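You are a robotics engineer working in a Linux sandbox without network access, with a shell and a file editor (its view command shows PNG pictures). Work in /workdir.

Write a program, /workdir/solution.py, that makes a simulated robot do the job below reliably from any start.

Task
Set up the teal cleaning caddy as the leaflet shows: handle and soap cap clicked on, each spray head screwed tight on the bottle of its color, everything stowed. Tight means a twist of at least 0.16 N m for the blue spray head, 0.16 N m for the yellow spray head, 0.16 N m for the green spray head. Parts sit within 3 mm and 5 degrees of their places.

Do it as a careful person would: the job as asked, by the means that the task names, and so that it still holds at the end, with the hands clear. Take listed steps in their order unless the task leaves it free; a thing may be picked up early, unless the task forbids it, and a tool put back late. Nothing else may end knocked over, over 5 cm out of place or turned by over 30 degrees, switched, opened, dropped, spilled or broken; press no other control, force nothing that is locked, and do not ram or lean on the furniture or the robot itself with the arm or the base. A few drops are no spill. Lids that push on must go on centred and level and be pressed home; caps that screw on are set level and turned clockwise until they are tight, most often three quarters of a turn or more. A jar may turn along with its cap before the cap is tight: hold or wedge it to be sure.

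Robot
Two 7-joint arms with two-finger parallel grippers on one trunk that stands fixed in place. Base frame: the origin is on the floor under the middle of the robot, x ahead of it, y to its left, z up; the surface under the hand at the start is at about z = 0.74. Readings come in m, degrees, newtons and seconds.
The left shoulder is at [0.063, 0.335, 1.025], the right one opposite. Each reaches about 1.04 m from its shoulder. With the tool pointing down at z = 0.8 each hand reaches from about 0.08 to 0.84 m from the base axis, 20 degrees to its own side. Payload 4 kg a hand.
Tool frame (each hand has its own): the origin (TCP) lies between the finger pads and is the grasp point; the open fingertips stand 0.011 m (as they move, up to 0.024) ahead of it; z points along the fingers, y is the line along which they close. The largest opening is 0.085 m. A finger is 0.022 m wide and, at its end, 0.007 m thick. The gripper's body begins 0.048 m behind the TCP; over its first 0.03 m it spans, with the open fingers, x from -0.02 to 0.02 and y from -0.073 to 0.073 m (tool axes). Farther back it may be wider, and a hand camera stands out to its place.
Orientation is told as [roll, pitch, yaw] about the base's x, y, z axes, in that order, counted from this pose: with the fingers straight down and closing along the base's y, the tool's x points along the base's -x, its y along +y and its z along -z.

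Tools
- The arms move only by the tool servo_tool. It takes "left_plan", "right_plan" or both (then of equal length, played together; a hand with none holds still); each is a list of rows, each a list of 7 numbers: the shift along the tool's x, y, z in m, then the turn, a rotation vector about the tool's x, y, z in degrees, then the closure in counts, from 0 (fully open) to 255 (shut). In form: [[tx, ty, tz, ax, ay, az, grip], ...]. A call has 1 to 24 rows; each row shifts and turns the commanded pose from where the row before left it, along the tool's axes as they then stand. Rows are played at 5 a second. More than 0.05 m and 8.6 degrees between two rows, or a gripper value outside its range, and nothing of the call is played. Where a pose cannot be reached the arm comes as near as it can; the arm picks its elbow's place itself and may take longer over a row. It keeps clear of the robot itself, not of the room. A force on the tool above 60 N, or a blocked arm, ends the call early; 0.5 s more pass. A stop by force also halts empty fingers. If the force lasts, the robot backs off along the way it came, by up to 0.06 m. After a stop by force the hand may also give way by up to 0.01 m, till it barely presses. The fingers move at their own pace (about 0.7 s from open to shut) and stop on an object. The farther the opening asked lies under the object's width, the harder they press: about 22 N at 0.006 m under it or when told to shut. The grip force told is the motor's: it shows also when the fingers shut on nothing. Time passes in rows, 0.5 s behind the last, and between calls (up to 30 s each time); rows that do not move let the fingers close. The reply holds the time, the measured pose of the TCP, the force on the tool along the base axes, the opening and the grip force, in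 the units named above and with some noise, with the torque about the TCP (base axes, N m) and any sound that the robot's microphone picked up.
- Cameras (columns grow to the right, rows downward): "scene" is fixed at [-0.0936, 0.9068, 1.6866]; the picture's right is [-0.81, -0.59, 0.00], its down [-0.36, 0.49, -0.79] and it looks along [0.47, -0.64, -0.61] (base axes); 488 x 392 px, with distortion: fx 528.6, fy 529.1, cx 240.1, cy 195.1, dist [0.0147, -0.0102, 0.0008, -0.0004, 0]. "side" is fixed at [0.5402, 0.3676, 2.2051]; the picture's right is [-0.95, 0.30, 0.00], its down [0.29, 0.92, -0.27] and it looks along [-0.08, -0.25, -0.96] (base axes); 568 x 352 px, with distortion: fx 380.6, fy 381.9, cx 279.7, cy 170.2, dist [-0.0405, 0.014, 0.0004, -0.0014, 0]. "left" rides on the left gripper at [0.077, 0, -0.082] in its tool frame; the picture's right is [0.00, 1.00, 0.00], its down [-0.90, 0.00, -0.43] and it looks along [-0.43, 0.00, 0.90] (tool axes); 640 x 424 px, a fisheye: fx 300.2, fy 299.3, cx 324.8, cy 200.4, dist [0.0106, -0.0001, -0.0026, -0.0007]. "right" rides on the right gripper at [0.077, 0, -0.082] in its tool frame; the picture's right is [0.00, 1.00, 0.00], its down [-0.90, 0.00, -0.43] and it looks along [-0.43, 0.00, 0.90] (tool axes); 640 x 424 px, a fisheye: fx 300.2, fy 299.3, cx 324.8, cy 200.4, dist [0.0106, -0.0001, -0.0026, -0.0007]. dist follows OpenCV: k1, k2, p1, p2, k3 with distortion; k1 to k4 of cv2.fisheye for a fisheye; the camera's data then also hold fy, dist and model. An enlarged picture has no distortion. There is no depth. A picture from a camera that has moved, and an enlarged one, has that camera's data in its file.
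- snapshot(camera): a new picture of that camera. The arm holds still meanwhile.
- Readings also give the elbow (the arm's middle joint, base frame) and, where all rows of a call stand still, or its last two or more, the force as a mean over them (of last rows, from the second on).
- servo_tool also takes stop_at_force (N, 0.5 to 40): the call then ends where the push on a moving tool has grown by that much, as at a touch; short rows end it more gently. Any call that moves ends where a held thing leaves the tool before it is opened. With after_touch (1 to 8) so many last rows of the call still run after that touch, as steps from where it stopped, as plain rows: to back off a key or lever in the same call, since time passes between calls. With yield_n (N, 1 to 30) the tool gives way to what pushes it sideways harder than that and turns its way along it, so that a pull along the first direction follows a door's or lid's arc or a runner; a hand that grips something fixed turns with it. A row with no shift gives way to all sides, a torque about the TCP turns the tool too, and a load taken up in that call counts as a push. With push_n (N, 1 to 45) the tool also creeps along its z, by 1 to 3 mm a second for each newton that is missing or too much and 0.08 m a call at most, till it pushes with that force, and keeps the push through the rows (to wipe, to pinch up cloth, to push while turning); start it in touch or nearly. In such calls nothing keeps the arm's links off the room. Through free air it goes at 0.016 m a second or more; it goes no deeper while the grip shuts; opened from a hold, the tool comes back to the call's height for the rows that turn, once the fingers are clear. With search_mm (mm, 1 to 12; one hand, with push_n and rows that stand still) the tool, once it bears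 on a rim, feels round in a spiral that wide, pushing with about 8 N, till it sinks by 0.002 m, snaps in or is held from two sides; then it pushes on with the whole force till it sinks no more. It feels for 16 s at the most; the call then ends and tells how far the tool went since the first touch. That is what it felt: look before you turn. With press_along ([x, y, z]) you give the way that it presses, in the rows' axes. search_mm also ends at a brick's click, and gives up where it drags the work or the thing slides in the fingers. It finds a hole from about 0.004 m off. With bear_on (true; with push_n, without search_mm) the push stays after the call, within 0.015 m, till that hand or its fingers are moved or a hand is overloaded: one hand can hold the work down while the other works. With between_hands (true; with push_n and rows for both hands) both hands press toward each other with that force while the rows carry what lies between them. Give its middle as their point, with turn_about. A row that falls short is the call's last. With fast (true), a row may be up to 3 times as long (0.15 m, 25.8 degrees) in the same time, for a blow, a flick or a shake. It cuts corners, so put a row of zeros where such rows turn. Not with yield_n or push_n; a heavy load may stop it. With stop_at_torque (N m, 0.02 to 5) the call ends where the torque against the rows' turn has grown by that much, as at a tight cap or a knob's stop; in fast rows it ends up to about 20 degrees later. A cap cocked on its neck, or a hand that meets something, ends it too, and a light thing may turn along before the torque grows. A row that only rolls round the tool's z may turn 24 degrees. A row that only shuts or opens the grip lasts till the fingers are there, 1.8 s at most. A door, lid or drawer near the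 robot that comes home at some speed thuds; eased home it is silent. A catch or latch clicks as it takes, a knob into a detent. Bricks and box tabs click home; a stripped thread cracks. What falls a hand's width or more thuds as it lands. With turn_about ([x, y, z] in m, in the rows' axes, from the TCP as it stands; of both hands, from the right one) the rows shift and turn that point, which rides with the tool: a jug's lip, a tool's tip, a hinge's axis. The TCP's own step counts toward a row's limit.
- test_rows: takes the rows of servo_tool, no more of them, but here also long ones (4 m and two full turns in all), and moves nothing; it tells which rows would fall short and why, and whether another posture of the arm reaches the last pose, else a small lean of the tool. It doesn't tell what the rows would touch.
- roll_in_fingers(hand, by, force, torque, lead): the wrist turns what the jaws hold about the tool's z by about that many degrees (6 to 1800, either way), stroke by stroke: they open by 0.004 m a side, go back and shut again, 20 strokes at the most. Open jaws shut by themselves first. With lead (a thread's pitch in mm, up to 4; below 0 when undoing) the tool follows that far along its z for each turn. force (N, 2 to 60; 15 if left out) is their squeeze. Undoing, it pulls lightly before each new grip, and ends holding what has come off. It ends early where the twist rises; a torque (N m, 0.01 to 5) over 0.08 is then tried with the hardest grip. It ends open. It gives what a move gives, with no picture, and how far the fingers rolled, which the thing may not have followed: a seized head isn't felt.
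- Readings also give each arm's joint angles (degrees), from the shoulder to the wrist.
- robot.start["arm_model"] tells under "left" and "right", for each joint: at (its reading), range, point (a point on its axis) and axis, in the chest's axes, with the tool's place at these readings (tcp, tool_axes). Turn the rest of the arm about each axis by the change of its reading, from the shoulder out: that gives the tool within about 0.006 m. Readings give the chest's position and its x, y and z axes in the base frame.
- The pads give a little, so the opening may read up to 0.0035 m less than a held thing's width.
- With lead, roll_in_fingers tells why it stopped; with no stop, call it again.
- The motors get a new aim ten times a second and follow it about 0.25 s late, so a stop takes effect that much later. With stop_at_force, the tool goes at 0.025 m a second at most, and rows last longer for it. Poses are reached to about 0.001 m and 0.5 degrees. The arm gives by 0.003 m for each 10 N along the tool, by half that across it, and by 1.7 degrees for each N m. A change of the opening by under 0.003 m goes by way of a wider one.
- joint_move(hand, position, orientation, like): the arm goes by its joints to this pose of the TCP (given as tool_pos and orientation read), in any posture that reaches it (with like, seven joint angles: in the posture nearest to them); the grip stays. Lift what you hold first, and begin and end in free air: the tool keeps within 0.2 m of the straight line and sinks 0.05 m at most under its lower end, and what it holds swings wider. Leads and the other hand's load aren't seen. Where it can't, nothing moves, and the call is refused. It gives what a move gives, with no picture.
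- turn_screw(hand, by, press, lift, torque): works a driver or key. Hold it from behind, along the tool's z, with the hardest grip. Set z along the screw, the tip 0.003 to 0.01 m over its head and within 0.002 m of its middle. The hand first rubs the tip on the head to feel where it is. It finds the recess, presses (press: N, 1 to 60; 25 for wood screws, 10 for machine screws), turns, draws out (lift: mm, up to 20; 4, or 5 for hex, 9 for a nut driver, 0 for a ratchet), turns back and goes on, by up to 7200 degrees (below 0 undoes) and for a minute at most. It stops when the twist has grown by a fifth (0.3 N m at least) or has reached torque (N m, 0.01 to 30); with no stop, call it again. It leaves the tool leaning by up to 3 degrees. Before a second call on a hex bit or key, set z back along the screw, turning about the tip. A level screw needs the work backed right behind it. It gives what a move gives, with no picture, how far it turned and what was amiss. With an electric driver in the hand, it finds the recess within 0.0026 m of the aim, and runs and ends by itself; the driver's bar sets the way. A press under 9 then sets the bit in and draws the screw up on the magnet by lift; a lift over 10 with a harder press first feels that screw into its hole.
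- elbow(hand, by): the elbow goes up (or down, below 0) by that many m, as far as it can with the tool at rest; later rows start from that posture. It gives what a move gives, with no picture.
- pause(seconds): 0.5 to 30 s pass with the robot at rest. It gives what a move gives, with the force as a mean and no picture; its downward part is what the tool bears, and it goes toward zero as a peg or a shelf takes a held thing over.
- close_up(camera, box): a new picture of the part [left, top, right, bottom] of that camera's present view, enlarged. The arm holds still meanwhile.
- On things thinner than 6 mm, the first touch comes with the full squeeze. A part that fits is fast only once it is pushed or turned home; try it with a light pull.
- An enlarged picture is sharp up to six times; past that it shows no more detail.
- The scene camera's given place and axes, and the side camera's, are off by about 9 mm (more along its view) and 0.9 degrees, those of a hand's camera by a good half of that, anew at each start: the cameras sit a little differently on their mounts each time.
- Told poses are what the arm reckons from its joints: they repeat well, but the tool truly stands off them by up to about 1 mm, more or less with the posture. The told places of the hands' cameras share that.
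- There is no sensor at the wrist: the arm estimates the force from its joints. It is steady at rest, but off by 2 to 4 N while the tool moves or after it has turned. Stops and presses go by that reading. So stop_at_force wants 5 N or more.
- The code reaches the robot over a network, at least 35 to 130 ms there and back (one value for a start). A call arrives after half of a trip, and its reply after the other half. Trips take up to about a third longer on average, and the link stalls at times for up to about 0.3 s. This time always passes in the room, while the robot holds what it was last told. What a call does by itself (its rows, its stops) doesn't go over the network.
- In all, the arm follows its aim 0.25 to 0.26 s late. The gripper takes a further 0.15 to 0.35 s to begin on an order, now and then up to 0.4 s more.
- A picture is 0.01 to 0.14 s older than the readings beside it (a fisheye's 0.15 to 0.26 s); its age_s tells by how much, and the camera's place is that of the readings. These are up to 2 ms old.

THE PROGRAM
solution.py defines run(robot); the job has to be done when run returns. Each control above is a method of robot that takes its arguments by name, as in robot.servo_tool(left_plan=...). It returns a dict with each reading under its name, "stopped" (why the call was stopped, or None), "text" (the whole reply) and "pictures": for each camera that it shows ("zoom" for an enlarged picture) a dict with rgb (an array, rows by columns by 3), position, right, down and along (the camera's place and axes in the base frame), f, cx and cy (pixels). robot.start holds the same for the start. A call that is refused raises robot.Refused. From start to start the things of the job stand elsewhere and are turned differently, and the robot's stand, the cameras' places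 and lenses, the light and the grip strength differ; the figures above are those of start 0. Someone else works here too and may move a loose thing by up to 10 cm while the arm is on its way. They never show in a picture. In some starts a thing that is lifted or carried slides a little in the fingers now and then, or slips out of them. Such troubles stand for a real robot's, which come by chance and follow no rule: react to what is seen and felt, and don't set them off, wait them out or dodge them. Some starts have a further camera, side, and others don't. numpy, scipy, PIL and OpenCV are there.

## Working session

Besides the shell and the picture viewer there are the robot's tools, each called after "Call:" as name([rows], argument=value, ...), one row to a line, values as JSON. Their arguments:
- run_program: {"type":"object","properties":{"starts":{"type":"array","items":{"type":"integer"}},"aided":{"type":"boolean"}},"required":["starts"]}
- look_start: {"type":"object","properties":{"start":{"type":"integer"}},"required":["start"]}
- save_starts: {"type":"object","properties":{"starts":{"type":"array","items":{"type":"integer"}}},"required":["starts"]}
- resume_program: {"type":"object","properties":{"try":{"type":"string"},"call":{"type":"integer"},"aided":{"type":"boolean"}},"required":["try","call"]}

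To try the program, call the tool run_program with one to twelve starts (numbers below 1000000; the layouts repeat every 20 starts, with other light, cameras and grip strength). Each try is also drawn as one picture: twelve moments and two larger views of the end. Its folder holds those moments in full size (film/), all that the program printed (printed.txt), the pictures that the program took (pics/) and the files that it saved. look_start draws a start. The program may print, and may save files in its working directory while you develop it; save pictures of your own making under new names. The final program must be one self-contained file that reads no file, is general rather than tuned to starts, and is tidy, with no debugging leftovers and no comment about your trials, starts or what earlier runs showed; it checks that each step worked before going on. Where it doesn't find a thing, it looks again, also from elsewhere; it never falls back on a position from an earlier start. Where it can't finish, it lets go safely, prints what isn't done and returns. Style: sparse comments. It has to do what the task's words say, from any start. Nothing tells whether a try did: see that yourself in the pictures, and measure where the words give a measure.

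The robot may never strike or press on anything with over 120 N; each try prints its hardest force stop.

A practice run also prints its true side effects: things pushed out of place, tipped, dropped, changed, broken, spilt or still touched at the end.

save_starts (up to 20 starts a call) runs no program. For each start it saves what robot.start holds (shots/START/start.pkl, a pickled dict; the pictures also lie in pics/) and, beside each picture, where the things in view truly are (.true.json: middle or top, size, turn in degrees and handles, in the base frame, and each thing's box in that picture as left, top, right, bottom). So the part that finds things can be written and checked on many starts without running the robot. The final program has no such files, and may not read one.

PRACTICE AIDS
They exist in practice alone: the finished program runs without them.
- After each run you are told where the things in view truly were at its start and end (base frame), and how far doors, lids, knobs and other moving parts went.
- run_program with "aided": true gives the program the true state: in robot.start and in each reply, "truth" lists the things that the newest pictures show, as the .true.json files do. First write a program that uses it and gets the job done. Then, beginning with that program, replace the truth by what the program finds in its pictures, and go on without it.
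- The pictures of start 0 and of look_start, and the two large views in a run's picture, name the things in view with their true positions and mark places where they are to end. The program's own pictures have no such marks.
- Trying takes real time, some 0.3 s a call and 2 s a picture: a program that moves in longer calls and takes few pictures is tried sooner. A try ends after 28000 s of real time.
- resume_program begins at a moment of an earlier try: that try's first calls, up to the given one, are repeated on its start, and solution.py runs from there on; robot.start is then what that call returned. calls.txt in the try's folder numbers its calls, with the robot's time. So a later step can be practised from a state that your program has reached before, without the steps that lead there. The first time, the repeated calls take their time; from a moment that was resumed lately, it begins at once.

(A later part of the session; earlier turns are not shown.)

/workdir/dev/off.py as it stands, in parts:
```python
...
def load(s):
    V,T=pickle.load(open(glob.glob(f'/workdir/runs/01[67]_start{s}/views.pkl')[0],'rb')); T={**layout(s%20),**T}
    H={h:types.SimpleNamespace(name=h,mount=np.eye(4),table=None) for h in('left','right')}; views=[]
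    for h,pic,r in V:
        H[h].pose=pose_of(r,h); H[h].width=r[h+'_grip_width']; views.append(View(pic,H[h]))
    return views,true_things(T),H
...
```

```bash
cd /workdir; awk '$1>=395 && $1<=512' runs/031_start78/log.txt | cut -c1-190 | sed -E 's/ +/ /g' | head -130
```

```text
 396 805 measure caddy -> (0.5781 157) by [-0.4 1.3 -0. ] -0.1 err [-0.9 -0.1 -1.1] yaw 0.2 tilt 0.0/0
 396 805 measure eraser -> (0.5971 94) by [-0.3 -0.4 -0. ] -0.1 err [-0.8 0.2 -0.6] yaw 0.2 tilt 0.0/0
 396 805 FIT soap
 396 805 plan_move soap 0.036 0.02 -> (0.56 right pitch 8 w 18 open 48 roll -6) 
 397 814 travel right [442.9 -68.2 890.8] -> None [ 27. 26. -11. 105. 9. 41. -12.]
 398 814 measure soap 0.3 -> (0.5842 134) by [-0.6 -0.1 -0. ] 0.0 err [-0.5 -0. 0. ] yaw 0.0 tilt 0.0/0
 400 817 feel right [442.3 -68.3 855.3] 10 -> False z 854.5 lag [-0.4 -0.4 -0.8] w 47.5/0 F [ 0.3 -2.1 0.8]
 402 818 measure soap 0.3 -> (0.5937 171) by [ 0.2 -0.2 -0.1] 0.0 err [-0.3 -0.2 -0.1] yaw 0.0 tilt 0.0/0
 403 820 jaws right 0 -> None z 854.7 lag [-0.4 -0.2 -0.6] w 17.6/39 F [-0.2 -1.9 0.1]
 407 826 travel right [ 558.2 -105.9 918.6] -> None [ 16. 34. -12. 86. 7. 53. -0.]
 408 826 measure caddy 0.42 -> (0.5824 157) by [ 0.7 0.1 -0.1] 0.0 err [-0.2 0. -1.2] yaw 0.3 tilt 0.0/0
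 408 826 slide_of soap -> -0.001086 
 408 826 check_load right -> None err [ 0.1 -0.4 -0.4] yaw 0.0 tilt 0.3/0
 412 832 feel right [ 559. -105.8 899.5] -> False z 898.4 lag [-0.2 -0.3 -1.1] w 17.6/39 F [-0.4 -1.1 -0.7]
 414 833 measure caddy 0.42 -> (0.5971 141) by [-0. -0.5 0. ] 0.1 err [-0.2 -0.4 -1.2] yaw 0.4 tilt 0.0/0
 414 833 slide_of soap -> -0.001306 
 414 833 check_load right -> None err [-0.4 -0.6 -0.1] yaw 0.0 tilt 0.1/0
 417 838 feel right [ 559. -106.4 854.6] -> False z 858.9 lag [ 0.2 -0.3 4.3] w 17.6/39 F [0.2 1.4 5.5]
 418 839 RELEASE right caddy [ 16. -50. 4.]
 419 840 jaws right 0.0246 -> None z 858.7 lag [-0.8 -0. -0.2] w 24.5/0 F [ 1.4 1.4 -1.1]
 421 842 measure caddy -> (0.5896 150) by [-0.3 0. -0. ] -0.1 err [-0.5 -0.4 -1.2] yaw 0.3 tilt 0.0/0
 421 842 measure soap -> (0.2616 97) by [0. 0. 0.] 0.0 err [ 0.4 0.2 -1.2] yaw 0.0 tilt 0.0/0
 421 842 FIT soap cap
 421 842 plan_move soap cap 0.012 0.02 -> (0.9418 right pitch 0 w 26 open 56 roll -2) 
 424 855 travel right [ 599.3 -612.1 809. ] -> None [-25. 53. 6. 67. -6. 60. 2.]
 425 855 measure soap cap 0.3 -> (0.4529 70) by [-0.7 -1.1 -0. ] 0.0 err [-0.5 -0.3 -0.1] yaw 0.0 tilt 0.0/0
 427 858 feel right [ 598.5 -613.3 768. ] 10 -> False z 767.3 lag [-0.1 -0. -0.7] w 56.3/0 F [ 1.7 -1.7 0. ]
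 429 860 TRUTH soap cap moved [ 46. -59. 0.] yaw 8 tilt 0
 429 860 measure soap cap 0.3 -> (0.01808 93) by [0. 0. 0.] 0.0 err [-46.5 58.7 -0.1] yaw 0.0 tilt 0.0/0
 429 860 TROUBLE the soap cap isn't where it was
 429 860 RECOVER 
 430 861 FIND soap cap
 432 868 travel right [ 618.6 -538.4 1063.5] -> None [-23. 43. -12. 41. 12. 97. 90.]
 435 877 travel right [ 531.4 -652. 1063.5] -> None [ -23. 37. 31. 54. -22. 92. -103.]
 438 887 travel right [ 559.8 -546.1 1063.5] -> None [-35. 33. -25. 61. 16. 86. 133.]
 439 887 measure caddy -> (0.3861 84) by [0. 0. 0.] -0.0 err [-0.5 -0.4 -1.2] yaw 0.3 tilt 0.0/0
 439 887 measure handle -> (0.4372 50) by [-0.2 0.2 -0. ] -1.2 err [-0.7 -0.2 -1.7] yaw -0.9 tilt 0.0/0
 439 887 measure blue head -> (0.04058 14) by [0. 0. 0.] 0.0 err [-1.2 -0.5 -0.6] yaw -0.2 tilt 0.0/0
 439 887 measure yellow head -> (0 0) by [0. 0. 0.] -0.0 err [-1.6 -0.4 -0.6] yaw -0.1 tilt 0.0/0
 439 887 measure green head -> (0 0) by [0. 0. 0.] 0.0 err [-1.4 -0.1 -0.6] yaw -0.8 tilt 0.0/0
 439 887 measure dryer box -> (0.453 17) by [1.3 3.6 0. ] -1.5 err [ 0.9 0.7 -0.7] yaw -1.2 tilt 0.0/0
 439 887 measure soap -> (0.4832 32) by [0. 5.3 0. ] 0.0 err [ 0.4 5.5 -1.2] yaw 0.0 tilt 0.0/0
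 439 887 measure bag roll -> (0.4064 67) by [-0.2 1.2 0. ] -0.0 err [0.9 1.4 0.4] yaw 0.0 tilt 0.0/0
 439 887 measure eraser -> (0.4925 24) by [0. 3.8 0. ] 0.3 err [-0.4 3.7 -0.7] yaw 0.5 tilt 0.0/0
 439 887 measure brush -> (0.6321 67) by [-0.8 0.5 0. ] 0.0 err [ 0. -0.4 0.1] yaw 0.0 tilt 0.0/0
 439 887 search soap cap [ 0. 0. 740.] -> (soap cap 0.725) 
 439 887 search_fallen soap cap -> (soap cap 0.7326) 
 439 887 note soap cap [ 644.7 -672.2 739.9] -> None seated False fast False
 439 887 seek soap cap -> True err [-0.3 -0.2 -0.1] yaw 0.0 tilt 0.0/0
 439 887 FIT soap cap
 439 887 plan_move soap cap 0.012 0.02 -> (0.9446 right pitch 0 w 26 open 56 roll 0) 
 442 910 travel right [ 644.7 -672.2 808.9] -> None [-29. 63. 5. 44. -5. 73. 2.]
 443 910 measure soap cap 0.3 -> (0.3717 70) by [-0.6 0.8 -0. ] 0.0 err [-0.9 0.5 -0.1] yaw 0.0 tilt 0.0/0
 445 914 feel right [ 644.1 -671.5 767.9] 10 -> False z 768.0 lag [-0.1 0.4 0.1] w 56.3/0 F [-1.1 -1.4 -0.6]
 448 916 measure soap cap 0.3 -> (0.4199 92) by [ 0.4 0.1 -0.1] 0.0 err [-0.5 0.6 -0.1] yaw 0.0 tilt 0.0/0
 449 918 jaws right 0 -> None z 767.8 lag [-0.1 -0.7 -0.1] w 25.6/39 F [-1.8 -0.9 -0.4]
 452 926 travel right [561.3 -99.5 897.8] -> None [ 20. 40. -8. 77. 6. 63. -14.]
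 453 926 measure caddy 0.42 -> (0.5375 139) by [-0.1 0.2 0.1] -0.1 err [-0.6 -0.2 -1.1] yaw 0.2 tilt 0.0/0
 453 926 measure soap -> (0.2684 62) by [0. 0. 0.] -0.0 err [ 0.3 5.8 -1.1] yaw 0.0 tilt 0.0/0
 453 926 slide_of soap cap -> 0.0001517 
 453 926 check_load right -> None err [-0.2 0.2 -0.4] yaw 0.0 tilt 0.2/0
 457 931 feel right [561.2 -99.2 878.8] -> False z 878.7 lag [ 0.2 0.5 -0.1] w 25.6/39 F [ 0.4 -0.7 0.1]
 459 932 measure caddy 0.42 -> (0.5415 100) by [-0.1 0. 0.1] -0.0 err [-0.7 -0.1 -1.1] yaw 0.2 tilt 0.0/0
 459 932 measure soap -> (0.0704 27) by [0. 0. 0.] -0.0 err [ 0.2 5.9 -1.1] yaw 0.0 tilt 0.0/0
 459 932 slide_of soap cap -> 0.000219 
 459 932 check_load right -> None err [-0.4 -0.6 -0.8] yaw 0.0 tilt 0.2/0
 461 935 stopped: stopped in row 4 (right hand): touch
 461 935 feel right [561.1 -99.1 857.9] -> True z 873.6 lag [0. 0. 0.] w 25.6/39 F [0.5 0.7 1.5]
 463 938 stopped: stopped in row 4 (right hand): touch
 463 938 feel right [559.3 -99.6 857.9] -> True z 873.5 lag [0. 0. 0.] w 25.6/39 F [-0.4 -0.3 1.5]
 465 941 stopped: stopped in row 4 (right hand): touch
 465 941 feel right [562.8 -98.7 857.9] -> True z 873.7 lag [0. 0. 0.] w 25.6/39 F [ 0.6 -0.1 0.1]
 467 944 stopped: stopped in row 4 (right hand): touch
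 467 944 feel right [ 560.6 -100.9 857.9] -> True z 873.6 lag [0. 0. 0.] w 25.2/39 F [-0.2 0.3 0.3]
 469 947 stopped: stopped in row 4 (right hand): touch
 469 947 feel right [561.6 -97.4 857.9] -> True z 873.7 lag [0. 0. 0.] w 25.2/39 F [ 1.2 -1. 1.6]
 471 950 stopped: stopped in row 4 (right hand): touch
 471 950 feel right [ 562.3 -100.4 857.9] -> True z 873.6 lag [0. 0. 0.] w 25.2/39 F [ 0.6 -0.9 0.3]
 473 952 stopped: stopped in row 4 (right hand): touch
 473 952 feel right [559.8 -97.8 857.9] -> True z 873.4 lag [0. 0. 0.] w 25.2/39 F [-2.2 1.3 1.2]
 475 955 stopped: stopped in row 4 (right hand): touch
 475 955 feel right [ 557.7 -100. 857.9] -> True z 874.1 lag [0. 0. 0.] w 25.2/39 F [-0.2 0.1 -0.4]
 477 958 stopped: stopped in row 4 (right hand): touch
 477 958 feel right [564.5 -98.3 857.9] -> True z 873.7 lag [0. 0. 0.] w 25.2/38 F [-0.6 -0.4 -0.7]
 477 958 TROUBLE the soap cap didn't go in
 477 958 RECOVER 
 479 961 FIT soap cap
 480 964 travel right [479.9 -50. 987.9] -> None [ 30. 29. -5. 78. 3. 72. -36.]
 482 969 travel left [ 480.3 158.6 1081.5] -> None [ 0. 21. 14. 98. -56. 85. -59.]
 484 969 PARK left
 485 974 travel left [ 420. 520. 1150.] -> None [-14. 13. 19. 73. -4. 95. 4.]
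 485 974 check_load right -> None err [ 0.3 -0.5 -0.9] yaw 0.0 tilt 0.0/1
 485 974 inspect right -> 0.1314 soap cap base [0. 0. 0.] turn [0. 0. 0.] err [ 0.3 -0.5 -0.9] yaw 0.0 tilt 0.0/1
 487 978 travel right [561.1 -99.1 897.9] -> None [ 20. 40. -8. 76. 5. 64. -14.]
 488 978 measure caddy 0.42 -> (0.5371 143) by [-0. -0.1 0. ] -0.0 err [-0.7 -0.2 -1.1] yaw 0.2 tilt 0.0/0
 488 978 measure soap -> (0.1244 52) by [0. 0. 0.] 0.0 err [ 0.1 5.8 -1. ] yaw 0.0 tilt 0.0/0
 488 978 slide_of soap cap -> 0.0002577 
 488 978 check_load right -> None err [ 0.2 0.2 -0.9] yaw 0.0 tilt 0.1/1
 490 982 feel right [561. -99.2 878.9] -> False z 878.3 lag [-0. -0.2 -0.6] w 25.2/39 F [ 0.1 0.6 -1.6]
 492 983 measure caddy 0.42 -> (0.5088 96) by [ 0.1 -0.1 -0. ] -0.1 err [-0.6 -0.3 -1.1] yaw 0.1 tilt 0.0/0
 492 983 measure soap -> (0.1077 34) by [0. 0. 0.] 0.0 err [ 0.2 5.8 -1.1] yaw 0.0 tilt 0.0/0
 492 983 slide_of soap cap -> 0.0002778 
 492 983 check_load right -> None err [-0.8 -0.4 -0.2] yaw 0.0 tilt 0.1/1
 494 986 stopped: stopped in row 4 (right hand): touch
 494 986 feel right [561.1 -99.2 857.9] -> True z 873.6 lag [0. 0. 0.] w 25.2/39 F [ 0.1 -0.4 1.5]
 496 989 stopped: stopped in row 4 (right hand): touch
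 496 989 feel right [559.4 -99.7 857.9] -> True z 873.6 lag [0. 0. 0.] w 25.2/39 F [-1. -1.2 0.3]
 498 991 stopped: stopped in row 3 (right hand): touch
 498 991 feel right [562.8 -98.8 857.9] -> True z 873.5 lag [0. 0. 0.] w 25.2/39 F [-1.1 -0.3 2. ]
 500 994 stopped: stopped in row 3 (right hand): touch
 500 994 feel right [ 560.6 -101. 857.9] -> True z 873.7 lag [0. 0. 0.] w 25.2/39 F [ 0.2 -1.6 0.3]
 502 997 stopped: stopped in row 3 (right hand): touch
 502 997 feel right [561.6 -97.5 857.9] -> True z 873.6 lag [0. 0. 0.] w 25.2/38 F [ 1.1 -0.4 0.5]
 504 1000 stopped: stopped in row 3 (right hand): touch
 504 1000 feel right [ 562.3 -100.5 857.9] -> True z 873.6 lag [0. 0. 0.] w 25.2/38 F [-1.8 -0.6 0. ]
 506 1002 stopped: stopped in row 3 (right hand): touch
 506 1002 feel right [559.8 -98. 857.9] -> True z 873.6 lag [0. 0. 0.] w 25.2/39 F [0.5 0.9 0.1]
 508 1005 stopped: stopped in row 3 (right hand): touch
 508 1005 feel right [ 557.7 -100.1 857.9] -> True z 873.6 lag [0. 0. 0.] w 25.2/39 F [ 0.1 -0.6 1.2]
 510 1008 stopped: stopped in row 4 (right hand): touch
 510 1008 feel right [564.5 -98.4 857.9] -> True z 873.5 lag [0. 0. 0.] w 25.2/39 F [0.7 0.2 0.1]
 510 1008 TROUBLE the soap cap didn't go in
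 510 1008 RECOVER 
 511 1010 FIT soap cap
 512 1012 travel right [479.9 -50. 987.9] -> None [ 31. 29. -5. 78. 3. 72. -36.]
```

```bash
cd /workdir; awk '$1>=255 && $1<=400' runs/031_start70/log.txt | grep -v -E ' measure (caddy|handle|blue|yellow|dryer|bag|eraser|soap|brush)' | cut -c1-170 | sed -E 's/ +/ /g' | head -110
```

```text
 256 557 feel left [750.2 417.7 913.4] 10 -> False z 913.0 lag [ 0.2 0.6 -0.4] w 49.7/0 F [-1.3 0.7 1. ]
 258 558 measure green head 0.3 -> (0.5398 156) by [-0.1 0.1 -0. ] -0.3 err [ 0.3 -0.1 0.4] yaw -0.5 tilt 0.0/0
 259 560 jaws left 0 -> None z 913.5 lag [0.3 0.6 0.1] w 19.6/24 F [-0.7 0.7 1.1]
 262 568 stopped: stopped in row 24 (left hand): the held thing left the tool
 262 568 heard: thud
 262 568 TROUBLE stopped in row 24 (left hand): the held thing left the tool; the commanded pose is now the measured one
 262 568 RECOVER 
 262 568 TROUBLE the green head isn't where it was
 263 570 jaws left 0.012 -> None z 1113.7 lag [ 0. 0.2 -0.1] w 11.9/0 F [-0.7 0.8 1.6]
 264 572 FIND green head
 265 575 travel left [ 542.7 29.5 1063.5] -> None [ 26. 42. -16. 43. 9. 100. -21.]
 267 579 travel left [ 487.9 124.5 1063.5] -> None [ 25. 22. 3. 75. -5. 82. -97.]
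 271 589 travel left [ 400.7 10.9 1063.5] -> None [ 17. 27. -46. 76. 23. 84. 88.]
 272 589 measure green bottle -> (0.4779 303) by [ 0.9 -1. 0.3] -0.0 err [-0.1 -0.6 -0.6] yaw 0.0 tilt 0.0/0
 272 589 search green head [ 0. 0. 860.] -> (green head 0.119) 
 272 589 search_fallen green head -> (green head 0.6099) 
 272 589 note green head [521.4 170. 755.9] -> None seated False fast False
 272 589 seek green head -> True err [-0.7 -0.6 -0.6] yaw -0.6 tilt 80.1/79
 273 604 travel left [ 523.3 113.9 1063.5] -> None [ 12. 32. -29. 63. 18. 90. 52.]
 276 611 travel left [ 562.1 258.5 1063.5] -> None [ 7. 28. 2. 66. -5. 88. -65.]
 278 615 travel left [ 598.2 171.3 1063.5] -> None [ 12. 40. -12. 46. 7. 98. -6.]
 281 622 travel left [ 448.4 171.3 1063.5] -> None [-13. 20. -51. 87. 18. 78. 125.]
 282 622 search green head [ 0. 0. 860.] -> (green head 0.1298) 
 282 622 search_fallen green head -> (green head 0.6418) 
 282 622 note green head [521.7 169.8 756.9] -> None seated False fast False
 282 622 seek green head -> True err [-0.6 -0.7 -0. ] yaw 3.8 tilt 79.3/79
 282 622 FIT green head
 282 622 plan_move green head 0.109 0.02 -> (inf None) 
 282 622 plan_move green head 0.025 0.02 -> (inf None) 
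 282 622 TROUBLE the green head is hemmed in
 282 622 RECOVER 
 282 622 UNHEM green head
 282 622 plan_move handle 0 0 -> (1.711 right pitch 8 w 14 open 44 roll 64) 
 282 622 PARK left
 285 658 travel left [ 420. 520. 1150.] -> None [-34. 13. -7. 72. 1. 95. -1.]
 289 667 travel right [620.5 -32.5 952.8] -> None [ 16. 48. -20. 54. 8. 76. 54.]
 292 671 feel right [620.5 -32.5 907.4] 10 -> False z 907.2 lag [-0.1 0.2 -0.2] w 44.4/0 F [-0.1 0.6 1.3]
 295 674 jaws right 0 -> None z 907.5 lag [-0.2 0.4 0.1] w 14.0/25 F [-1. 0.5 1.2]
 300 682 RELEASE right caddy [-0.4 -1.6 3.9]
 301 683 jaws right 0.021 -> None z 907.5 lag [ 0.3 -0.3 0.1] w 21.7/0 F [ 0.7 -0.3 0.5]
 303 685 TRUTH cleaning caddy moved [ 16. -27. 0.] yaw -1 tilt 0
 303 685 TRUTH blue spray bottle moved [ 15. -26. 0.] yaw -1 tilt 0
 303 685 TRUTH yellow spray bottle moved [ 17. -26. 0.] yaw -1 tilt 0
 303 685 TRUTH green spray bottle moved [ 18. -26. 0.] yaw -1 tilt 0
 303 685 TRUTH caddy handle moved [ 16. -27. 0.] yaw -1 tilt 0
 303 685 TRUTH blue spray head moved [ 15. -25. 0.] yaw -2 tilt 0
 303 685 TRUTH yellow spray head moved [ 16. -25. 0.] yaw -1 tilt 0
 303 685 measure green bottle 0.45 -> (0.3374 153) by [0. 0. 0.] 0.0 err [ 1.1 -0.8 -0.5] yaw 0.0 tilt 0.0/0
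 303 685 FIND green head
 303 685 PARK right
 306 693 travel right [ 420. -470. 1150.] -> None [-16. 10. 7. 76. -1. 94. 2.]
 309 699 travel left [ 598.3 171.3 1063.5] -> None [ 8. 41. -22. 46. 14. 99. -9.]
 312 705 travel left [ 503.4 116.4 1063.5] -> None [ 4. 32. -44. 68. 25. 90. 60.]
 317 714 travel left [ 543.5 266.2 1063.5] -> None [ 2. 25. -6. 71. -2. 84. -82.]
 318 714 measure green bottle -> (0.5711 340) by [-0.3 0.1 0.2] -0.0 err [-0. -0.2 -0.2] yaw 0.0 tilt 0.0/0
 318 714 search green head [ 0. 0. 860.] -> (green head 0.129) 
 318 714 search_fallen green head -> (green head 0.6317) 
 318 714 note green head [522.1 170.1 756.4] -> None seated False fast False
 318 714 seek green head -> True err [ 0.2 -0.5 -0.3] yaw 0.0 tilt 79.9/79
 319 727 travel left [ 563. 258.6 1063.5] -> None [ 1. 29. -8. 65. 0. 88. -69.]
 323 736 travel left [ 485.5 124.3 1063.5] -> None [ 0. 30. -49. 74. 26. 87. 74.]
 326 741 travel left [ 591.4 152.7 1063.5] -> None [ 9. 42. -25. 46. 17. 99. 3.]
 329 749 travel left [ 408.6 307.1 1082.1] -> None [ -8. -2. 0. 104. -14. 69. -124.]
 330 749 search green head [ 0. 0. 860.] -> (green head 0.1042) 
 330 749 search_fallen green head -> (green head 0.6969) 
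 330 749 note green head [522. 170. 757.1] -> None seated False fast False
 330 749 seek green head -> True err [-0. -0.5 0.2] yaw 0.7 tilt 79.2/79
 330 749 FIT green head
 330 749 plan_move green head 0.109 0.02 -> (5.885 left pitch 3 w 19 open 31 roll 104) 
 331 767 travel left [517.8 130.5 867.7] -> None [ 14. 36. -12. 92. 6. 52. -112.]
 332 767 measure green head 0.3 -> (0.6155 143) by [-0.5 -0.3 0.2] -0.3 err [-0.5 -0.7 0.2] yaw -0.8 tilt 78.7/79
 334 772 feel left [518. 130.6 806.2] 10 -> False z 806.2 lag [-0.7 0.2 0. ] w 31.8/0 F [ 1.6 -0.8 0.2]
 336 773 measure green head 0.3 -> (0.4843 215) by [ 0.2 -0.2 -0.1] 0.4 err [-0.5 -0.8 -0.1] yaw 1.1 tilt 78.2/79
 337 775 jaws left 0 -> None z 806.5 lag [-0.5 0.2 0.3] w 19.6/25 F [1.4 0. 0.1]
 343 793 travel left [ 439.7 50. 1078.2] -> None [ 48. 28. -36. 133. 102. 94. 26.]
 345 799 travel right [ 466.9 -159.3 1122.2] -> None [ -8. 17. 4. 95. -53. 86. -65.]
 347 799 PARK right
 348 803 travel right [ 420. -470. 1150.] -> None [-16. 10. 7. 76. -1. 94. 1.]
 348 803 check_load left -> None err [-1.1 -0.2 -0.3] yaw -0.9 tilt 0.3/0
 348 803 inspect left -> 0.4495 green head base [-0.5 0. 0.6] turn [-0. 0.9 0. ] err [-0.7 -0.1 0.3] yaw -0.9 tilt 0.8/0
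 356 825 travel left [ 580.3 96.8 1039. ] -> None [ -45. 103. -113. 116. 100. 33. 174.]
 357 825 measure green bottle -> (0 0) by [0. 0. 0.] -0.0 err [-0. -0.2 -0.2] yaw 0.0 tilt 0.0/0
 357 825 slide_of green head -> 0.001726 
 357 825 TROUBLE the green head has slid
 357 825 RECOVER 
 359 828 FIT green head
 359 828 PARK left
 363 843 travel left [ 420. 520. 1150.] -> None [-67. 22. -62. 72. 20. 97. -18.]
 367 861 travel left [ 438.4 50. 1077.2] -> None [ 47. 30. -38. 133. 103. 97. 25.]
 368 865 travel right [ 467. -157.7 1121.4] -> None [ -7. 17. 4. 95. -53. 86. -65.]
 370 865 PARK right
 371 870 travel right [ 420. -470. 1150.] -> None [-16. 10. 7. 76. -1. 94. 1.]
 371 870 check_load left -> None err [-1. 0.4 3. ] yaw -0.2 tilt 0.2/0
 371 870 inspect left -> 0.5099 green head base [ 2.9 -0. 1.5] turn [ 0. 0.5 -0. ] err [-0.1 0.4 0. ] yaw -0.2 tilt 0.4/0
 379 892 travel left [ 579.6 98.2 1041.6] -> None [126. -76. 96. 119. 90. -5. 171.]
 380 892 measure green bottle -> (0 0) by [0. 0. 0.] -0.0 err [-0. -0.2 -0.2] yaw 0.0 tilt 0.0/0
 380 892 slide_of green head -> -0.0001597 
 380 892 check_load left -> None err [ 0.8 -2.7 3.3] yaw -0.2 tilt 0.1/3
 382 899 feel left [577. 103.6 936.6] -> False z 936.5 lag [-0.6 0.4 -0.1] w 19.6/24 F [0. 0.8 1. ]
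 384 900 measure green bottle -> (0.5114 84) by [-2.2 3.7 0.1] -0.0 err [-0.3 0.8 0.1] yaw 0.0 tilt 0.0/0
 384 900 slide_of green head -> 0.0001169 
 384 900 check_load left -> None err [ 1.6 -2.1 4. ] yaw -0.2 tilt 0.0/3
 386 903 stopped: stopped in row 3 (left hand): touch
 386 903 feel left [577.1 104.8 917.9] -> True z 933.2 lag [0. 0. 0.] w 19.6/25 F [1.4 0.8 0.1]
 388 906 stopped: stopped in row 5 (left hand): touch
 388 906 feel left [577.9 103.1 917.9] -> True z 924.3 lag [0. 0. 0.] w 19.6/25 F [-0.1 1. 2. ]
 389 907 RELEASE left green bottle [ 0. 0. 127.]
 390 909 jaws left 0.0266 -> None z 924.3 lag [-0. -0. 0.] w 26.2/0 F [-0.4 0.9 1.3]
 392 910 measure green head -> (0.3623 222) by [0. 0. 0.] -0.0 err [0.1 0.5 0.6] yaw -0.6 tilt 0.0/0
 392 910 TIGHTEN green head
```

```bash
cd /workdir; awk '$1>=685 && $1<=830' runs/031_start78/log.txt | grep -v -E ' measure (caddy|handle|blue|yellow|green|dryer|bag|eraser|soap)' | cut -c1-150 | sed -E 's/ +/ /g' | head -70
```

```text
 686 1288 FIT brush
 686 1288 plan_move brush 0.036 0.02 -> (0.3813 right pitch 8 w 34 open 64 roll 4) 
 687 1297 travel right [ 755.1 -376.7 886.8] -> None [-5. 56. -3. 48. 2. 69. 3.]
 688 1297 measure brush 0.3 -> (0.5328 46) by [-1.6 0.1 -0. ] -0.0 err [-1.4 -0.6 0.1] yaw 0.0 tilt 0.0/0
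 690 1301 feel right [ 753.6 -376.6 824.3] 10 -> False z 824.2 lag [ 0.1 -0.5 -0.1] w 64.4/0 F [0.8 0.7 1.3]
 692 1302 measure brush 0.3 -> (0.5971 81) by [-0. -0.1 -0. ] 0.0 err [-1.4 -0.7 0.1] yaw 0.0 tilt 0.0/0
 693 1304 jaws right 0 -> None z 824.6 lag [ 0.2 -0.5 0.3] w 33.7/39 F [0.4 0.5 2. ]
 696 1309 stopped: stopped in row 14 (right hand): the held thing left the tool
 696 1309 TROUBLE stopped in row 14 (right hand): the held thing left the tool; the commanded pose is now the measured one
 696 1309 RECOVER 
 696 1309 TROUBLE the brush isn't where it was
 697 1311 jaws right 0.012 -> None z 913.9 lag [ 0.5 -2.7 -0.9] w 12.1/0 F [ 1.2 0.1 -0.4]
 699 1314 FIND brush
 702 1321 travel right [ 649. -287.9 1063.5] -> None [ 4. 44. 4. 37. -6. 102. -47.]
 705 1327 travel right [ 614.3 -158.2 1063.5] -> None [ 13. 42. -16. 42. 14. 99. 52.]
 709 1336 travel right [ 555.5 -300.2 1063.5] -> None [ 16. 25. 24. 73. -14. 82. -112.]
 710 1336 search brush [ 0. 0. 740.] -> (brush 0.3013) 
 710 1336 search_fallen brush -> (brush 0.5983) 
 710 1336 note brush [ 655.6 -390.4 753.9] -> None seated False fast False
 710 1336 seek brush -> True err [-1.8 -0.4 1. ] yaw 0.0 tilt 86.4/87
 712 1354 travel right [ 646. -330.3 1063.5] -> None [ -2. 43. -11. 40. 11. 100. 55.]
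 714 1359 travel right [ 627.3 -472.3 1063.5] -> None [-11. 42. 13. 41. -12. 99. -55.]
 717 1368 travel right [ 552.4 -342.6 1063.5] -> None [-20. 27. -34. 73. 18. 83. 122.]
 721 1379 travel right [ 540.1 -436.1 1063.5] -> None [ 3. 24. 27. 75. -14. 81. -126.]
 722 1379 search brush [ 0. 0. 740.] -> (brush 0.2382) 
 722 1379 search_fallen brush -> (brush 0.6552) 
 722 1379 note brush [ 656. -391.2 754.5] -> None seated False fast False
 722 1379 seek brush -> True err [-1.5 -0.5 0.8] yaw 0.0 tilt 87.3/87
 722 1379 FIT brush
 722 1379 plan_move brush 0.036 0.02 -> (5.673 right pitch 34 w 34 open 64 roll 122) 
 724 1405 travel right [ 559.7 -420. 819.7] -> None [-49. 42. -31. 116. -53. 10. 82.]
 725 1405 measure brush 0.3 -> (0.6374 121) by [-0.5 -0.3 0.2] 0.0 err [-2. -0.8 0.8] yaw 0.0 tilt 87.5/87
 727 1409 feel right [ 557.7 -407.4 770.4] 10 -> False z 771.6 lag [-0.2 0.2 1.2] w 64.8/0 F [-0.9 -0.4 3.7]
 731 1412 measure brush 0.3 -> (0.6363 152) by [-0.8 0. 0.3] -0.1 err [-2.8 -0.9 0.7] yaw 0.0 tilt 88.0/87
 732 1414 jaws right 0 -> None z 770.5 lag [-0.2 0.7 0.1] w 34.4/39 F [-3.4 0. 0.5]
 738 1429 travel right [ 467.7 -50. 1028.9] -> None [ 32. 18. -36. 122. 87. 59. 53.]
 740 1434 travel left [ 480.3 158.4 1090.8] -> None [ -4. 20. 8. 97. -54. 84. -61.]
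 742 1434 PARK left
 744 1440 travel left [ 420. 520. 1150.] -> None [-18. 13. 13. 73. -3. 95. 3.]
 744 1440 check_load right -> None err [-0.7 1.3 3.4] yaw 0.0 tilt 0.3/1
 744 1440 inspect right -> 0.5929 brush base [ 0.9 -0.6 1.6] turn [ 0.2 0. -0.2] err [0.2 1. 1.7] yaw 0.0 tilt 0.6/1
 745 1445 stopped: stopped in row 11 (right hand): the held thing left the tool
 745 1445 heard: thud, thud, thud
 745 1445 TROUBLE stopped in row 11 (right hand): the held thing left the tool; the commanded pose is now the measured one
 745 1445 RECOVER 
 745 1445 TROUBLE the brush isn't where it was
 746 1446 jaws right 0.012 -> None z 984.7 lag [ 0. 0.1 -0.1] w 12.1/0 F [-0.2 -2.3 -4.2]
 747 1448 FIND brush
 750 1457 travel right [ 519.3 -101. 1063.5] -> None [ 17. 33. -18. 60. 10. 93. -3.]
 752 1461 travel right [ 490.9 -206.9 1063.5] -> None [ 14. 20. 1. 79. -4. 82. -72.]
 755 1468 travel right [ 413.4 -72.6 1063.5] -> None [ 13. 22. -39. 80. 18. 83. 68.]
 756 1468 search brush [ 0. 0. 740.] -> (brush 0.14) 
 756 1468 search_fallen brush -> (brush 0.1385) 
 756 1468 seek brush -> False err [ 33.2 -44.8 916.2] yaw 0.0 tilt 12.3/87
 756 1468 LOOK_ALL_OVER 
 758 1486 travel right [ 627.5 -380. 1063.5] -> None [ -7. 42. -5. 43. 4. 100. 4.]
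 762 1493 travel right [ 550. -457.5 1063.5] -> None [ -9. 28. 14. 67. -10. 87. -68.]
 767 1506 travel right [ 511.2 67.1 1063.5] -> None [ 34. 48. -33. 36. 28. 102. 68.]
 770 1515 travel right [ 550. -77.5 1063.5] -> None [ 28. 32. 6. 59. -7. 87. -113.]
 771 1515 PARK right
 774 1522 travel right [ 420. -520. 1150.] -> None [-20. 13. 10. 73. -2. 95. 2.]
 775 1526 travel left [ 627.5 380. 1063.5] -> None [ -4. 41. 4. 43. -3. 100. 6.]
 778 1532 travel left [ 550. 457.5 1063.5] -> None [ -4. 29. 23. 67. -14. 88. -65.]
 779 1532 search brush [ 0. 0. 740.] -> (brush 0.2234) 
 779 1532 search_fallen brush -> (brush 0.3861) 
 779 1532 seek brush -> False err [ 33.2 -44.8 916.2] yaw 0.0 tilt 12.3/87
 779 1532 FIND brush
 782 1556 travel left [ 490.9 -72.6 1063.5] -> None [ 44. 40. 8. 45. -9. 94. -99.]
 785 1564 travel left [ 385.1 -178.5 1063.5] -> None [ 51. 46. -28. 38. 24. 100. 83.]
 786 1564 PARK left
```

```bash
cd /workdir; awk '$1>=392 && $1<=404' runs/031_start70/log.txt | cut -c1-170 | sed -E 's/ +/ /g' | head -20; grep -h 'TRUTH' runs/02[5-9]*/log.txt runs/031*/log.txt | grep -v -E 'caddy|spray' | cut -c1-90 | sed -E 's/ +/ /g' | head -30; python3 - <<'E'
import pickle
s=pickle.load(open('shots/0/start.pkl','rb'))
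print(s['arm_model']['left']['range']); print(s['arm_model']['right']['range'])
E
grep -n "def gripper_shape" -A22 src/a_shapes.py; grep -n "def clearance" -A14 src/a_shapes.py
```

```text
 392 910 measure caddy -> (0.3846 13) by [0. 0. 0.] 0.0 err [ 1.2 -4.1 -0.6] yaw -0.6 tilt 0.0/0
 392 910 measure green head -> (0.3623 222) by [0. 0. 0.] -0.0 err [0.1 0.5 0.6] yaw -0.6 tilt 0.0/0
 392 910 TIGHTEN green head
 392 910 plan_turning green head green bottle -> (1.062 (left pitch 0 w 19 open 35 roll -38 ~)) 
 392 910 PARK left
 397 925 TROUBLE the left hand fell short by 0.030 m and 14 degrees
 397 925 RECOVER 
 397 925 TIGHTEN green head
 397 925 plan_turning green head green bottle -> (1.062 (left pitch 0 w 19 open 35 roll -38 ~)) 
 397 925 PARK left
 400 928 TROUBLE the left hand fell short by 0.029 m and 12 degrees
 400 928 RECOVER 
 400 928 TIGHTEN green head
 400 928 plan_turning green head green bottle -> (1.062 (left pitch 0 w 19 open 35 roll -38 ~)) 
 400 928 PARK left
 403 932 TROUBLE the left hand fell short by 0.026 m and 12 degrees
 403 932 RECOVER 
 403 932 TIGHTEN green head
 403 932 plan_turning green head green bottle -> (1.062 (left pitch 0 w 19 open 35 roll -38 ~)) 
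 403 932 PARK left
 248 504 TRUTH soap bottle moved [-10. 0. 0.] yaw 3 tilt 0
 488 1121 TRUTH dryer sheet box moved [0. 5. 0.] yaw -1 tilt 0
 474 992 TRUTH soap cap moved [-31. -75. 0.] yaw -3 tilt 0
 27 85 TRUTH scrub brush moved [ 55. -31. -33.] yaw 41 tilt 87
 53 136 TRUTH trash bag roll moved [-183. 49. -694.] yaw -11 tilt 180
 113 251 TRUTH eraser pad moved [-82. 190. 40.] yaw -70 tilt 0
 148 323 TRUTH dryer sheet box moved [132. 251. 5.] yaw 95 tilt 90
 148 323 TRUTH eraser pad moved [ 82. 57. -22.] yaw -110 tilt 75
 111 218 TRUTH soap bottle moved [ 29. 374. -773.] yaw 140 tilt 90
 118 235 TRUTH soap bottle moved [40. 52. 0.] yaw -180 tilt 90
 291 583 TRUTH dryer sheet box moved [25. 52. 0.] yaw 3 tilt 0
 291 583 TRUTH trash bag roll moved [16. 4. 0.] yaw 8 tilt 0
 323 651 TRUTH eraser pad moved [-110. 54. 0.] yaw -142 tilt 180
 347 716 TRUTH soap cap moved [12. 73. 0.] yaw -1 tilt 0
 370 755 TRUTH scrub brush moved [ 44. 55. -33.] yaw -61 tilt 87
 28 88 TRUTH scrub brush moved [-20. 76. -33.] yaw -50 tilt 87
 51 138 TRUTH trash bag roll moved [-172. 173. 7.] yaw 23 tilt 60
 106 254 TRUTH soap bottle moved [121. 125. 7.] yaw 26 tilt 90
 106 254 TRUTH trash bag roll moved [ 2. -10. -7.] yaw -16 tilt 49
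 162 368 TRUTH dryer sheet box moved [-82. -44. -15.] yaw -179 tilt 90
 302 673 TRUTH soap bottle moved [-21. -59. 0.] yaw -3 tilt 90
 302 673 TRUTH trash bag roll moved [-19. -59. -1.] yaw -3 tilt 49
 358 793 TRUTH eraser pad moved [ -2. -49. 0.] yaw 22 tilt 0
 255 486 TRUTH dryer sheet box moved [ 11. -3. -18.] yaw 17 tilt 69
 311 601 TRUTH soap bottle moved [147. 57. 24.] yaw 16 tilt 28
 353 686 TRUTH trash bag roll moved [-50. 174. 4.] yaw 27 tilt 0
 377 734 TRUTH scrub brush moved [ 64. -29. -33.] yaw 67 tilt 87
 429 860 TRUTH soap cap moved [ 46. -59. 0.] yaw 8 tilt 0
 821 1680 TRUTH drying stand moved [-3. 6. 0.] yaw -6 tilt 0
[[-175.0, 175.0], [-126.0, 126.0], [-175.0, 175.0], [2.0, 145.0], [-175.0, 175.0], [-117.0, 117.0], [-175.0, 175.0]]
[[-175.0, 175.0], [-126.0, 126.0], [-175.0, 175.0], [2.0, 145.0], [-175.0, 175.0], [-117.0, 117.0], [-175.0, 175.0]]
268:def gripper_shape(opening, whole=True):
269-    """The hand in its tool frame, open by that many mm: the whole of it, or what its own camera sees."""
270-    h, tip = opening / 2, 1000 * finger_reach(opening / 1000)
271-    corner = [(6 + 5 * np.sin(a), 5 - 5 * np.cos(a)) for a in np.linspace(0, np.pi / 2, 5)] + [(11, 37)]
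272-    pad = [(x, y, tip - behind) for y in (h, h + 7) for w, behind in corner for x in (-w, w)]
273-    back = block(7, (h + 7, h + 7.5), (tip - 6, tip - 5)) + block(7, (h + 3, h + 17), (tip - 38, tip - 37))
274-    knuckle = block(14, (h + 1, h + 18), (tip - 40, tip - 38)) + block(10, (h + 22, h + 32), (tip - 56, tip - 45))
275-    link = block(20, (h + 2, h + 14), (tip - 50, tip - 39)) + block(20, (7, 20), (-82, -72))
276-    outer = block(10, (h + 20, h + 32), (tip - 56, tip - 50)) + block(10, (30, 62 + h / 7), (-92, -62 - h / 2))
277-    finger = [(pad, False), (back, True), (knuckle, True), (link, True), (outer, True)]
278-    body = [block(20, 38, (-80, -63)) + block(37, 42, (-140, -85)), lathe((-140, 46), (-340, 46), sides=10),
279-            block((78, 104), 19, (-116, -86)), block((40, 85), 14, (-150, -110))]
280-    return Shape(*[Piece("black", c, rough) for corners, rough in finger for c in (corners, mirrored(corners, 1))],
281-                 *[Piece("black", c, True) for c in (body if whole else body[:1])], spacing=0.007)
282-
283-
284-class Thing:
285-    def __init__(self, name, pose, shape=None):
286-        self.name, self.pose, self.shape = name, pose, shape or SHAPES[name]
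287-
288-    @property
289-    def place(self):
290-        return self.pose[:3, 3]
318:def clearance(points, things, enough):
319-    """The least distance from the points to the things and to the table, up to enough."""
320-    least = min(enough, points[:, 2].min() - TABLE)
321-    for thing in things:
322-        near = points[norm(points - thing.middle, axis=1) < thing.shape.radius + enough]
323-        if len(near):
324-            near = carry(inv(thing.pose), near)
325-            for piece in thing.shape.pieces:
326-                close = near[((near > piece.low - enough) & (near < piece.high + enough)).all(1)]
327-                if len(close):
328-                    least = min(least, piece.distance(close).min())
329-    return least
```

```bash
cd /workdir; grep -n "^def \|^class \|^    def " src/b_vision.py src/a_shapes.py | cut -c1-150; sed -n '/^def search(/,/^def find_mount/p' src/b_vision.py | head -130
```

```text
src/b_vision.py:29:class View:
src/b_vision.py:32:    def __init__(self, picture, hand):
src/b_vision.py:41:    def table_colour(self):
src/b_vision.py:51:    def camera(self):
src/b_vision.py:54:    def project(self, points):
src/b_vision.py:64:    def framed(self, spots, margin=2):
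src/b_vision.py:71:    def sample(image, spots):
src/b_vision.py:76:    def likeness(self, colour):
src/b_vision.py:84:    def covered(self, thing):
src/b_vision.py:94:    def witness(self, colours, things):
src/b_vision.py:103:    def sight(self, colours, things):
src/b_vision.py:121:def outline(view, thing, others):
src/b_vision.py:169:def side_of(rays, tangents, toward):
src/b_vision.py:174:def edges(view, thing, others, span):
src/b_vision.py:215:def adjust(views, loose, fixed, spans=(7, 3, 2, 2), hands=()):
src/b_vision.py:222:    def levers(pivot, points, gain):
src/b_vision.py:254:def find_mount(views):
src/b_vision.py:265:def match(shape, poses, views, masks, count, lenient=False, doubt=0.04):
src/b_vision.py:300:def hiding(view, thing, others):
src/b_vision.py:309:def agreement(thing, views, others):
src/b_vision.py:319:def support(thing, views, others, lenient=True):
src/b_vision.py:328:def resting(thing):
src/b_vision.py:335:def unbound(thing):
src/b_vision.py:339:def placed(stance, spots):
src/b_vision.py:346:def search(name, stance, area, views, others):
src/b_vision.py:359:    def best(spots, count, keep):
src/b_vision.py:389:def tumbled(shape, area, views, masks, count, rng):
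src/b_vision.py:410:def search_fallen(name, area, views, others):
src/b_vision.py:416:    def rate(poses, count):
src/b_vision.py:421:    def jostled(poses, size):
src/b_vision.py:428:    def distinct(poses, scores, count):
src/b_vision.py:433:    def fitted(pose):
src/b_vision.py:458:def slide_of(load, before, view, others):
src/b_vision.py:469:def fit_held(load, pads, views, others):
src/b_vision.py:482:def find_table(views):
src/a_shapes.py:23:def frame(position=(0, 0, 0), turn=(0, 0, 0)):
src/a_shapes.py:30:def spin(angle):
src/a_shapes.py:34:def raised(pose, by):
src/a_shapes.py:38:def turned(pose, turn, about):
src/a_shapes.py:42:def carry(pose, points):
src/a_shapes.py:46:def turn_of(pose):
src/a_shapes.py:50:def unit(v):
src/a_shapes.py:54:def bearing_of(v):
src/a_shapes.py:58:def angle_between(a, b):
src/a_shapes.py:62:def wrap(angle):
src/a_shapes.py:66:def lean_of(pose):
src/a_shapes.py:70:def lean_and_yaw(pose):
src/a_shapes.py:75:def gap(a, b):
src/a_shapes.py:84:def lathe(*rings, at=(0, 0), sides=28):
src/a_shapes.py:89:def block(x, y, z, bevel=0):
src/a_shapes.py:95:def plate(half, *outline):
src/a_shapes.py:99:def mirrored(corners, axis=0):
src/a_shapes.py:103:class Piece:
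src/a_shapes.py:106:    def __init__(self, colour, corners, rough=False):
src/a_shapes.py:114:    def distance(self, points):
src/a_shapes.py:117:    def hit(self, origin, rays):
src/a_shapes.py:125:    def scatter(self, spacing, rng):
src/a_shapes.py:132:class Shape:
src/a_shapes.py:136:    def __init__(self, *pieces, repeat=0, spacing=0.004, marks=None, flat=False):
src/a_shapes.py:152:    def distance(self, points):
src/a_shapes.py:162:def well_rims():
src/a_shapes.py:177:def caddy_shape():
src/a_shapes.py:186:def handle_shape():
src/a_shapes.py:195:def bottle_shape(colour):
src/a_shapes.py:202:def head_shape(colour):
src/a_shapes.py:213:def box_shape():
src/a_shapes.py:219:def stand_shape():
src/a_shapes.py:225:def leaflet_shape():
src/a_shapes.py:227:    def board(low, high):
src/a_shapes.py:262:def finger_reach(width):
src/a_shapes.py:268:def gripper_shape(opening, whole=True):
src/a_shapes.py:284:class Thing:
src/a_shapes.py:285:    def __init__(self, name, pose, shape=None):
src/a_shapes.py:289:    def place(self):
src/a_shapes.py:293:    def middle(self):
src/a_shapes.py:297:    def tilt(self):
src/a_shapes.py:301:def cast(origin, targets, things):
src/a_shapes.py:318:def clearance(points, things, enough):
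def search(name, stance, area, views, others):
    """Seeks a thing in the area (x from, x to, y from, y to). Gives the best find and its support."""
    shape = SHAPES[name]
    step = np.clip(shape.radius / 9, 0.005, 0.014)
    repeat = shape.repeat
    yaws = np.arange(-120, -59, 5) if name == "leaflet" else np.arange(0, repeat, 15) if repeat else [0]
    grid = np.array(np.meshgrid(np.arange(*area[:2], step), np.arange(*area[2:], step))).reshape(2, -1).T
    for other in others:
        middles = np.c_[grid, np.full(len(grid), carry(stance, shape.middle)[2])]
        grid = grid[other.shape.distance(carry(inv(other.pose), middles)) > 0.005 if other.name != "stand" else ...]
    spots = np.c_[np.repeat(grid, len(yaws), axis=0), np.tile(yaws, len(grid))]
    masks = [view.witness(shape.patches, others) for view in views]

    def best(spots, count, keep):
        scores = np.concatenate([match(shape, placed(stance, spots[i:i + 5000]), views, masks, count)
                                 for i in range(0, len(spots), 5000)])
        order = np.argsort(-scores)[:keep]
        return spots[order], scores[order]

    finds = [(None, 0)]
    if not len(spots):
        return finds[0]
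    for count, keep in ((np.clip(2500000 // len(spots), 12, 60), 4000), (75, 700), (200, 400)):
        spots, scores = best(spots, count, keep)
    rng, top = np.random.default_rng(0), scores[0]
    for attempt in range(int(0.4 / shape.radius) + 6):
        if not len(spots) or scores[0] < max(0.5 * top, 0.1) or (attempt > 1 and max(s for _, s in finds) > 0.62):
            break
        spot = spots[0]
        for width in (1, 0.5, 0.25):
            nearby = spot + rng.normal(size=(60, 3)) * (step, step, 10 * bool(repeat)) * width
            spot = best(np.r_[[spot], nearby], 240, 1)[0][0]
        for flip in (0, 180) if name == "caddy" else (0,):
            thing = Thing(name, frame((*spot[:2], 0), (0, 0, spot[2] + flip)) @ stance)
            adjust(views, {thing: resting(thing)}, others, (8, 4, 3, 2))
            finds.append((thing, support(thing, views, others, False)[0]))
        turn = abs((spots[:, 2] - spots[0, 2] + repeat / 2) % max(repeat, 1) - repeat / 2)
        apart = (norm(spots[:, :2] - spots[0, :2], axis=1) > 3 * step) | (turn > 25)
        spots, scores = spots[apart], scores[apart]
    search.all = finds[1:]
    return max(finds, key=lambda find: find[1])


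def tumbled(shape, area, views, masks, count, rng):
    """Random poses, each with a point of the shape at a spot where the pictures show that point's colour."""
    steps = [np.arange(low, high, 0.007) for low, high in (area[:2], area[2:], (TABLE + 0.007, TABLE + 0.17))]
    spots = np.stack(np.meshgrid(*steps), -1).reshape(-1, 3).astype(np.float32)
    sums = {colour: np.zeros((2, len(spots))) for colour in shape.patches}
    for view, mask in zip(views, masks):
        pixels = view.project(spots)
        framed = view.framed(pixels)
        u, v = (pixels[framed] + 0.5).astype(int).T
        visible = norm(spots[framed] - view.camera[:3, 3], axis=1) < mask["depth"][v, u]
        for colour, total in sums.items():
            total[:, framed] += visible * mask[colour][v, u] * [view.likeness(colour)[v, u], np.ones(len(u))]
    poses = np.tile(np.eye(4), (len(sums), count // len(sums), 1, 1))
    for batch, (colour, (shown, seen)) in zip(poses, sums.items()):
        odds = (shown / (seen + 1)) ** 6 + 1e-20
        batch[:, :3, :3] = Rotation.from_quat(rng.normal(size=(len(batch), 4))).as_matrix()
        points = shape.points[rng.choice(shape.patches[colour], len(batch))]
        batch[:, :3, 3] = rng.choice(spots, len(batch), p=odds / odds.sum()) - np.einsum("ijk,ik->ij", batch[:, :3, :3], points)
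    return poses.reshape(-1, 4, 4)


def search_fallen(name, area, views, others):
    """Seeks a thing that may lie anyhow, also on others. Gives the best find and its support."""
    shape, rng = SHAPES[name], np.random.default_rng(0)
    masks = [view.sight(shape.patches, others) for view in views]
    bulk = np.concatenate([piece.corners for piece in shape.pieces if piece.colour != "any"])

    def rate(poses, count):
        poses[:, 2, 3] -= np.minimum((poses[:, 2, :3] @ bulk.T).min(1) + poses[:, 2, 3] - TABLE, 0)
        return np.concatenate([match(shape, batch, views, masks, count, doubt=0.25)
                               for batch in np.array_split(poses, len(poses) // 5000 + 1)])

    def jostled(poses, size):
        moves = np.tile(np.eye(4), (len(poses), 1, 1))
        scale = size * rng.uniform(0.2, 1.5, (len(poses), 1))
        moves[:, :3, :3] = Rotation.from_rotvec(rng.normal(size=(len(poses), 3)) * scale, degrees=True).as_matrix()
        moves[:, :3, 3] = rng.normal(size=(len(poses), 3)) * scale * 0.0005
        return poses @ frame(shape.middle) @ moves @ frame(-shape.middle)

    def distinct(poses, scores, count):
        poses = poses[np.argsort(-scores)]
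        traits = np.c_[poses[:, :3] @ np.r_[shape.middle, 1] / 0.03, 1.5 * poses[:, :3, 2], poses[:, :3, 0] * bool(shape.repeat)]
        return poses[np.sort(np.unique(traits.round(), axis=0, return_index=True)[1])[:count]]

    def fitted(pose):
        thing = Thing(name, pose)
        for spans in ((7, 4, 3), (3, 2, 2)):
            adjust(views, {thing: unbound(thing)}, others, spans)
        floating = clearance(carry(thing.pose, shape.skin), others, 0.01) > 0.006
        sunk = clearance(carry(thing.pose, bulk), [t for t in others if t.name not in HOLLOW], 0.01) < -0.006
        colours = match(shape, thing.pose[None], views, masks, 300)[0]
        return thing, np.sqrt(agreement(thing, views, others)[0] * colours) * (0.8 if floating or sunk else 1)

    poses = tumbled(shape, area, views, masks, 30000, rng)
    scores = rate(poses, 40)
    for keep, count, size in ((800, 60, 14), (300, 90, 10), (120, 150, 6), (40, 240, 3)):
        poses = distinct(poses, scores, keep)
        for _ in range(4):
            brood = np.concatenate([poses, jostled(np.tile(poses, (9, 1, 1)), size)])
            rated = rate(brood, count).reshape(10, -1)
            poses, scores = brood[rated.argmax(0) * len(poses) + np.arange(len(poses))], rated.max(0)
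    poses = distinct(poses, scores, 12)
    poses, best = [*poses, *poses[:3] @ turned(np.eye(4), (180, 0, 0), shape.middle)], (None, 0)
    for size in (5, 3, 0):
        best = max([best, *map(fitted, poses)], key=lambda find: find[1])
        poses = jostled(np.tile(best[0].pose, (5, 1, 1)), size) if best[1] > 0.25 else []
    return best


def slide_of(load, before, view, others):
    """How far a held thing has slid out of the fingers since the earlier picture; 4 mm if it can't be seen."""
    twin, places, scores = Thing(load.name, load.pose), [], []
    for last, picture, things in ((view, before, []), (before, view, others)):
        twin.pose = picture.tool @ inv(last.tool) @ twin.pose
        adjust([picture], {twin: (picture.tool @ frame(UP * 0.012), (0.004, 0.0003, 0.004, 0.2, 4, 0.2))}, things, (5, 3, 2))
        places.append(carry(inv(picture.tool), twin.middle)[2])
        scores.append(agreement(twin, [picture], things)[0])
    return places[1] - places[0] if scores[1] > 0.3 * scores[0] else 0.004


def fit_held(load, pads, views, others):
    """Measures a held thing that may have slid or turned between the pads; the last view is from the side."""
    slides = itertools.product(np.linspace(-0.012, 0.012, 9), np.linspace(-0.009, 0.024, 12), range(-60, 61, 4))
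    poses = pads @ np.array([frame((x, 0, z), (0, turn, 0)) for x, z, turn in slides]) @ inv(pads) @ load.pose
    scores = match(load.shape, poses, views, [view.witness(load.shape.patches, []) for view in views], 200, True)
    twins = [Thing(load.name, pose) for pose in (load.pose, *poses[np.argsort(-scores)[:15:3]])]
    for twin in twins:
```

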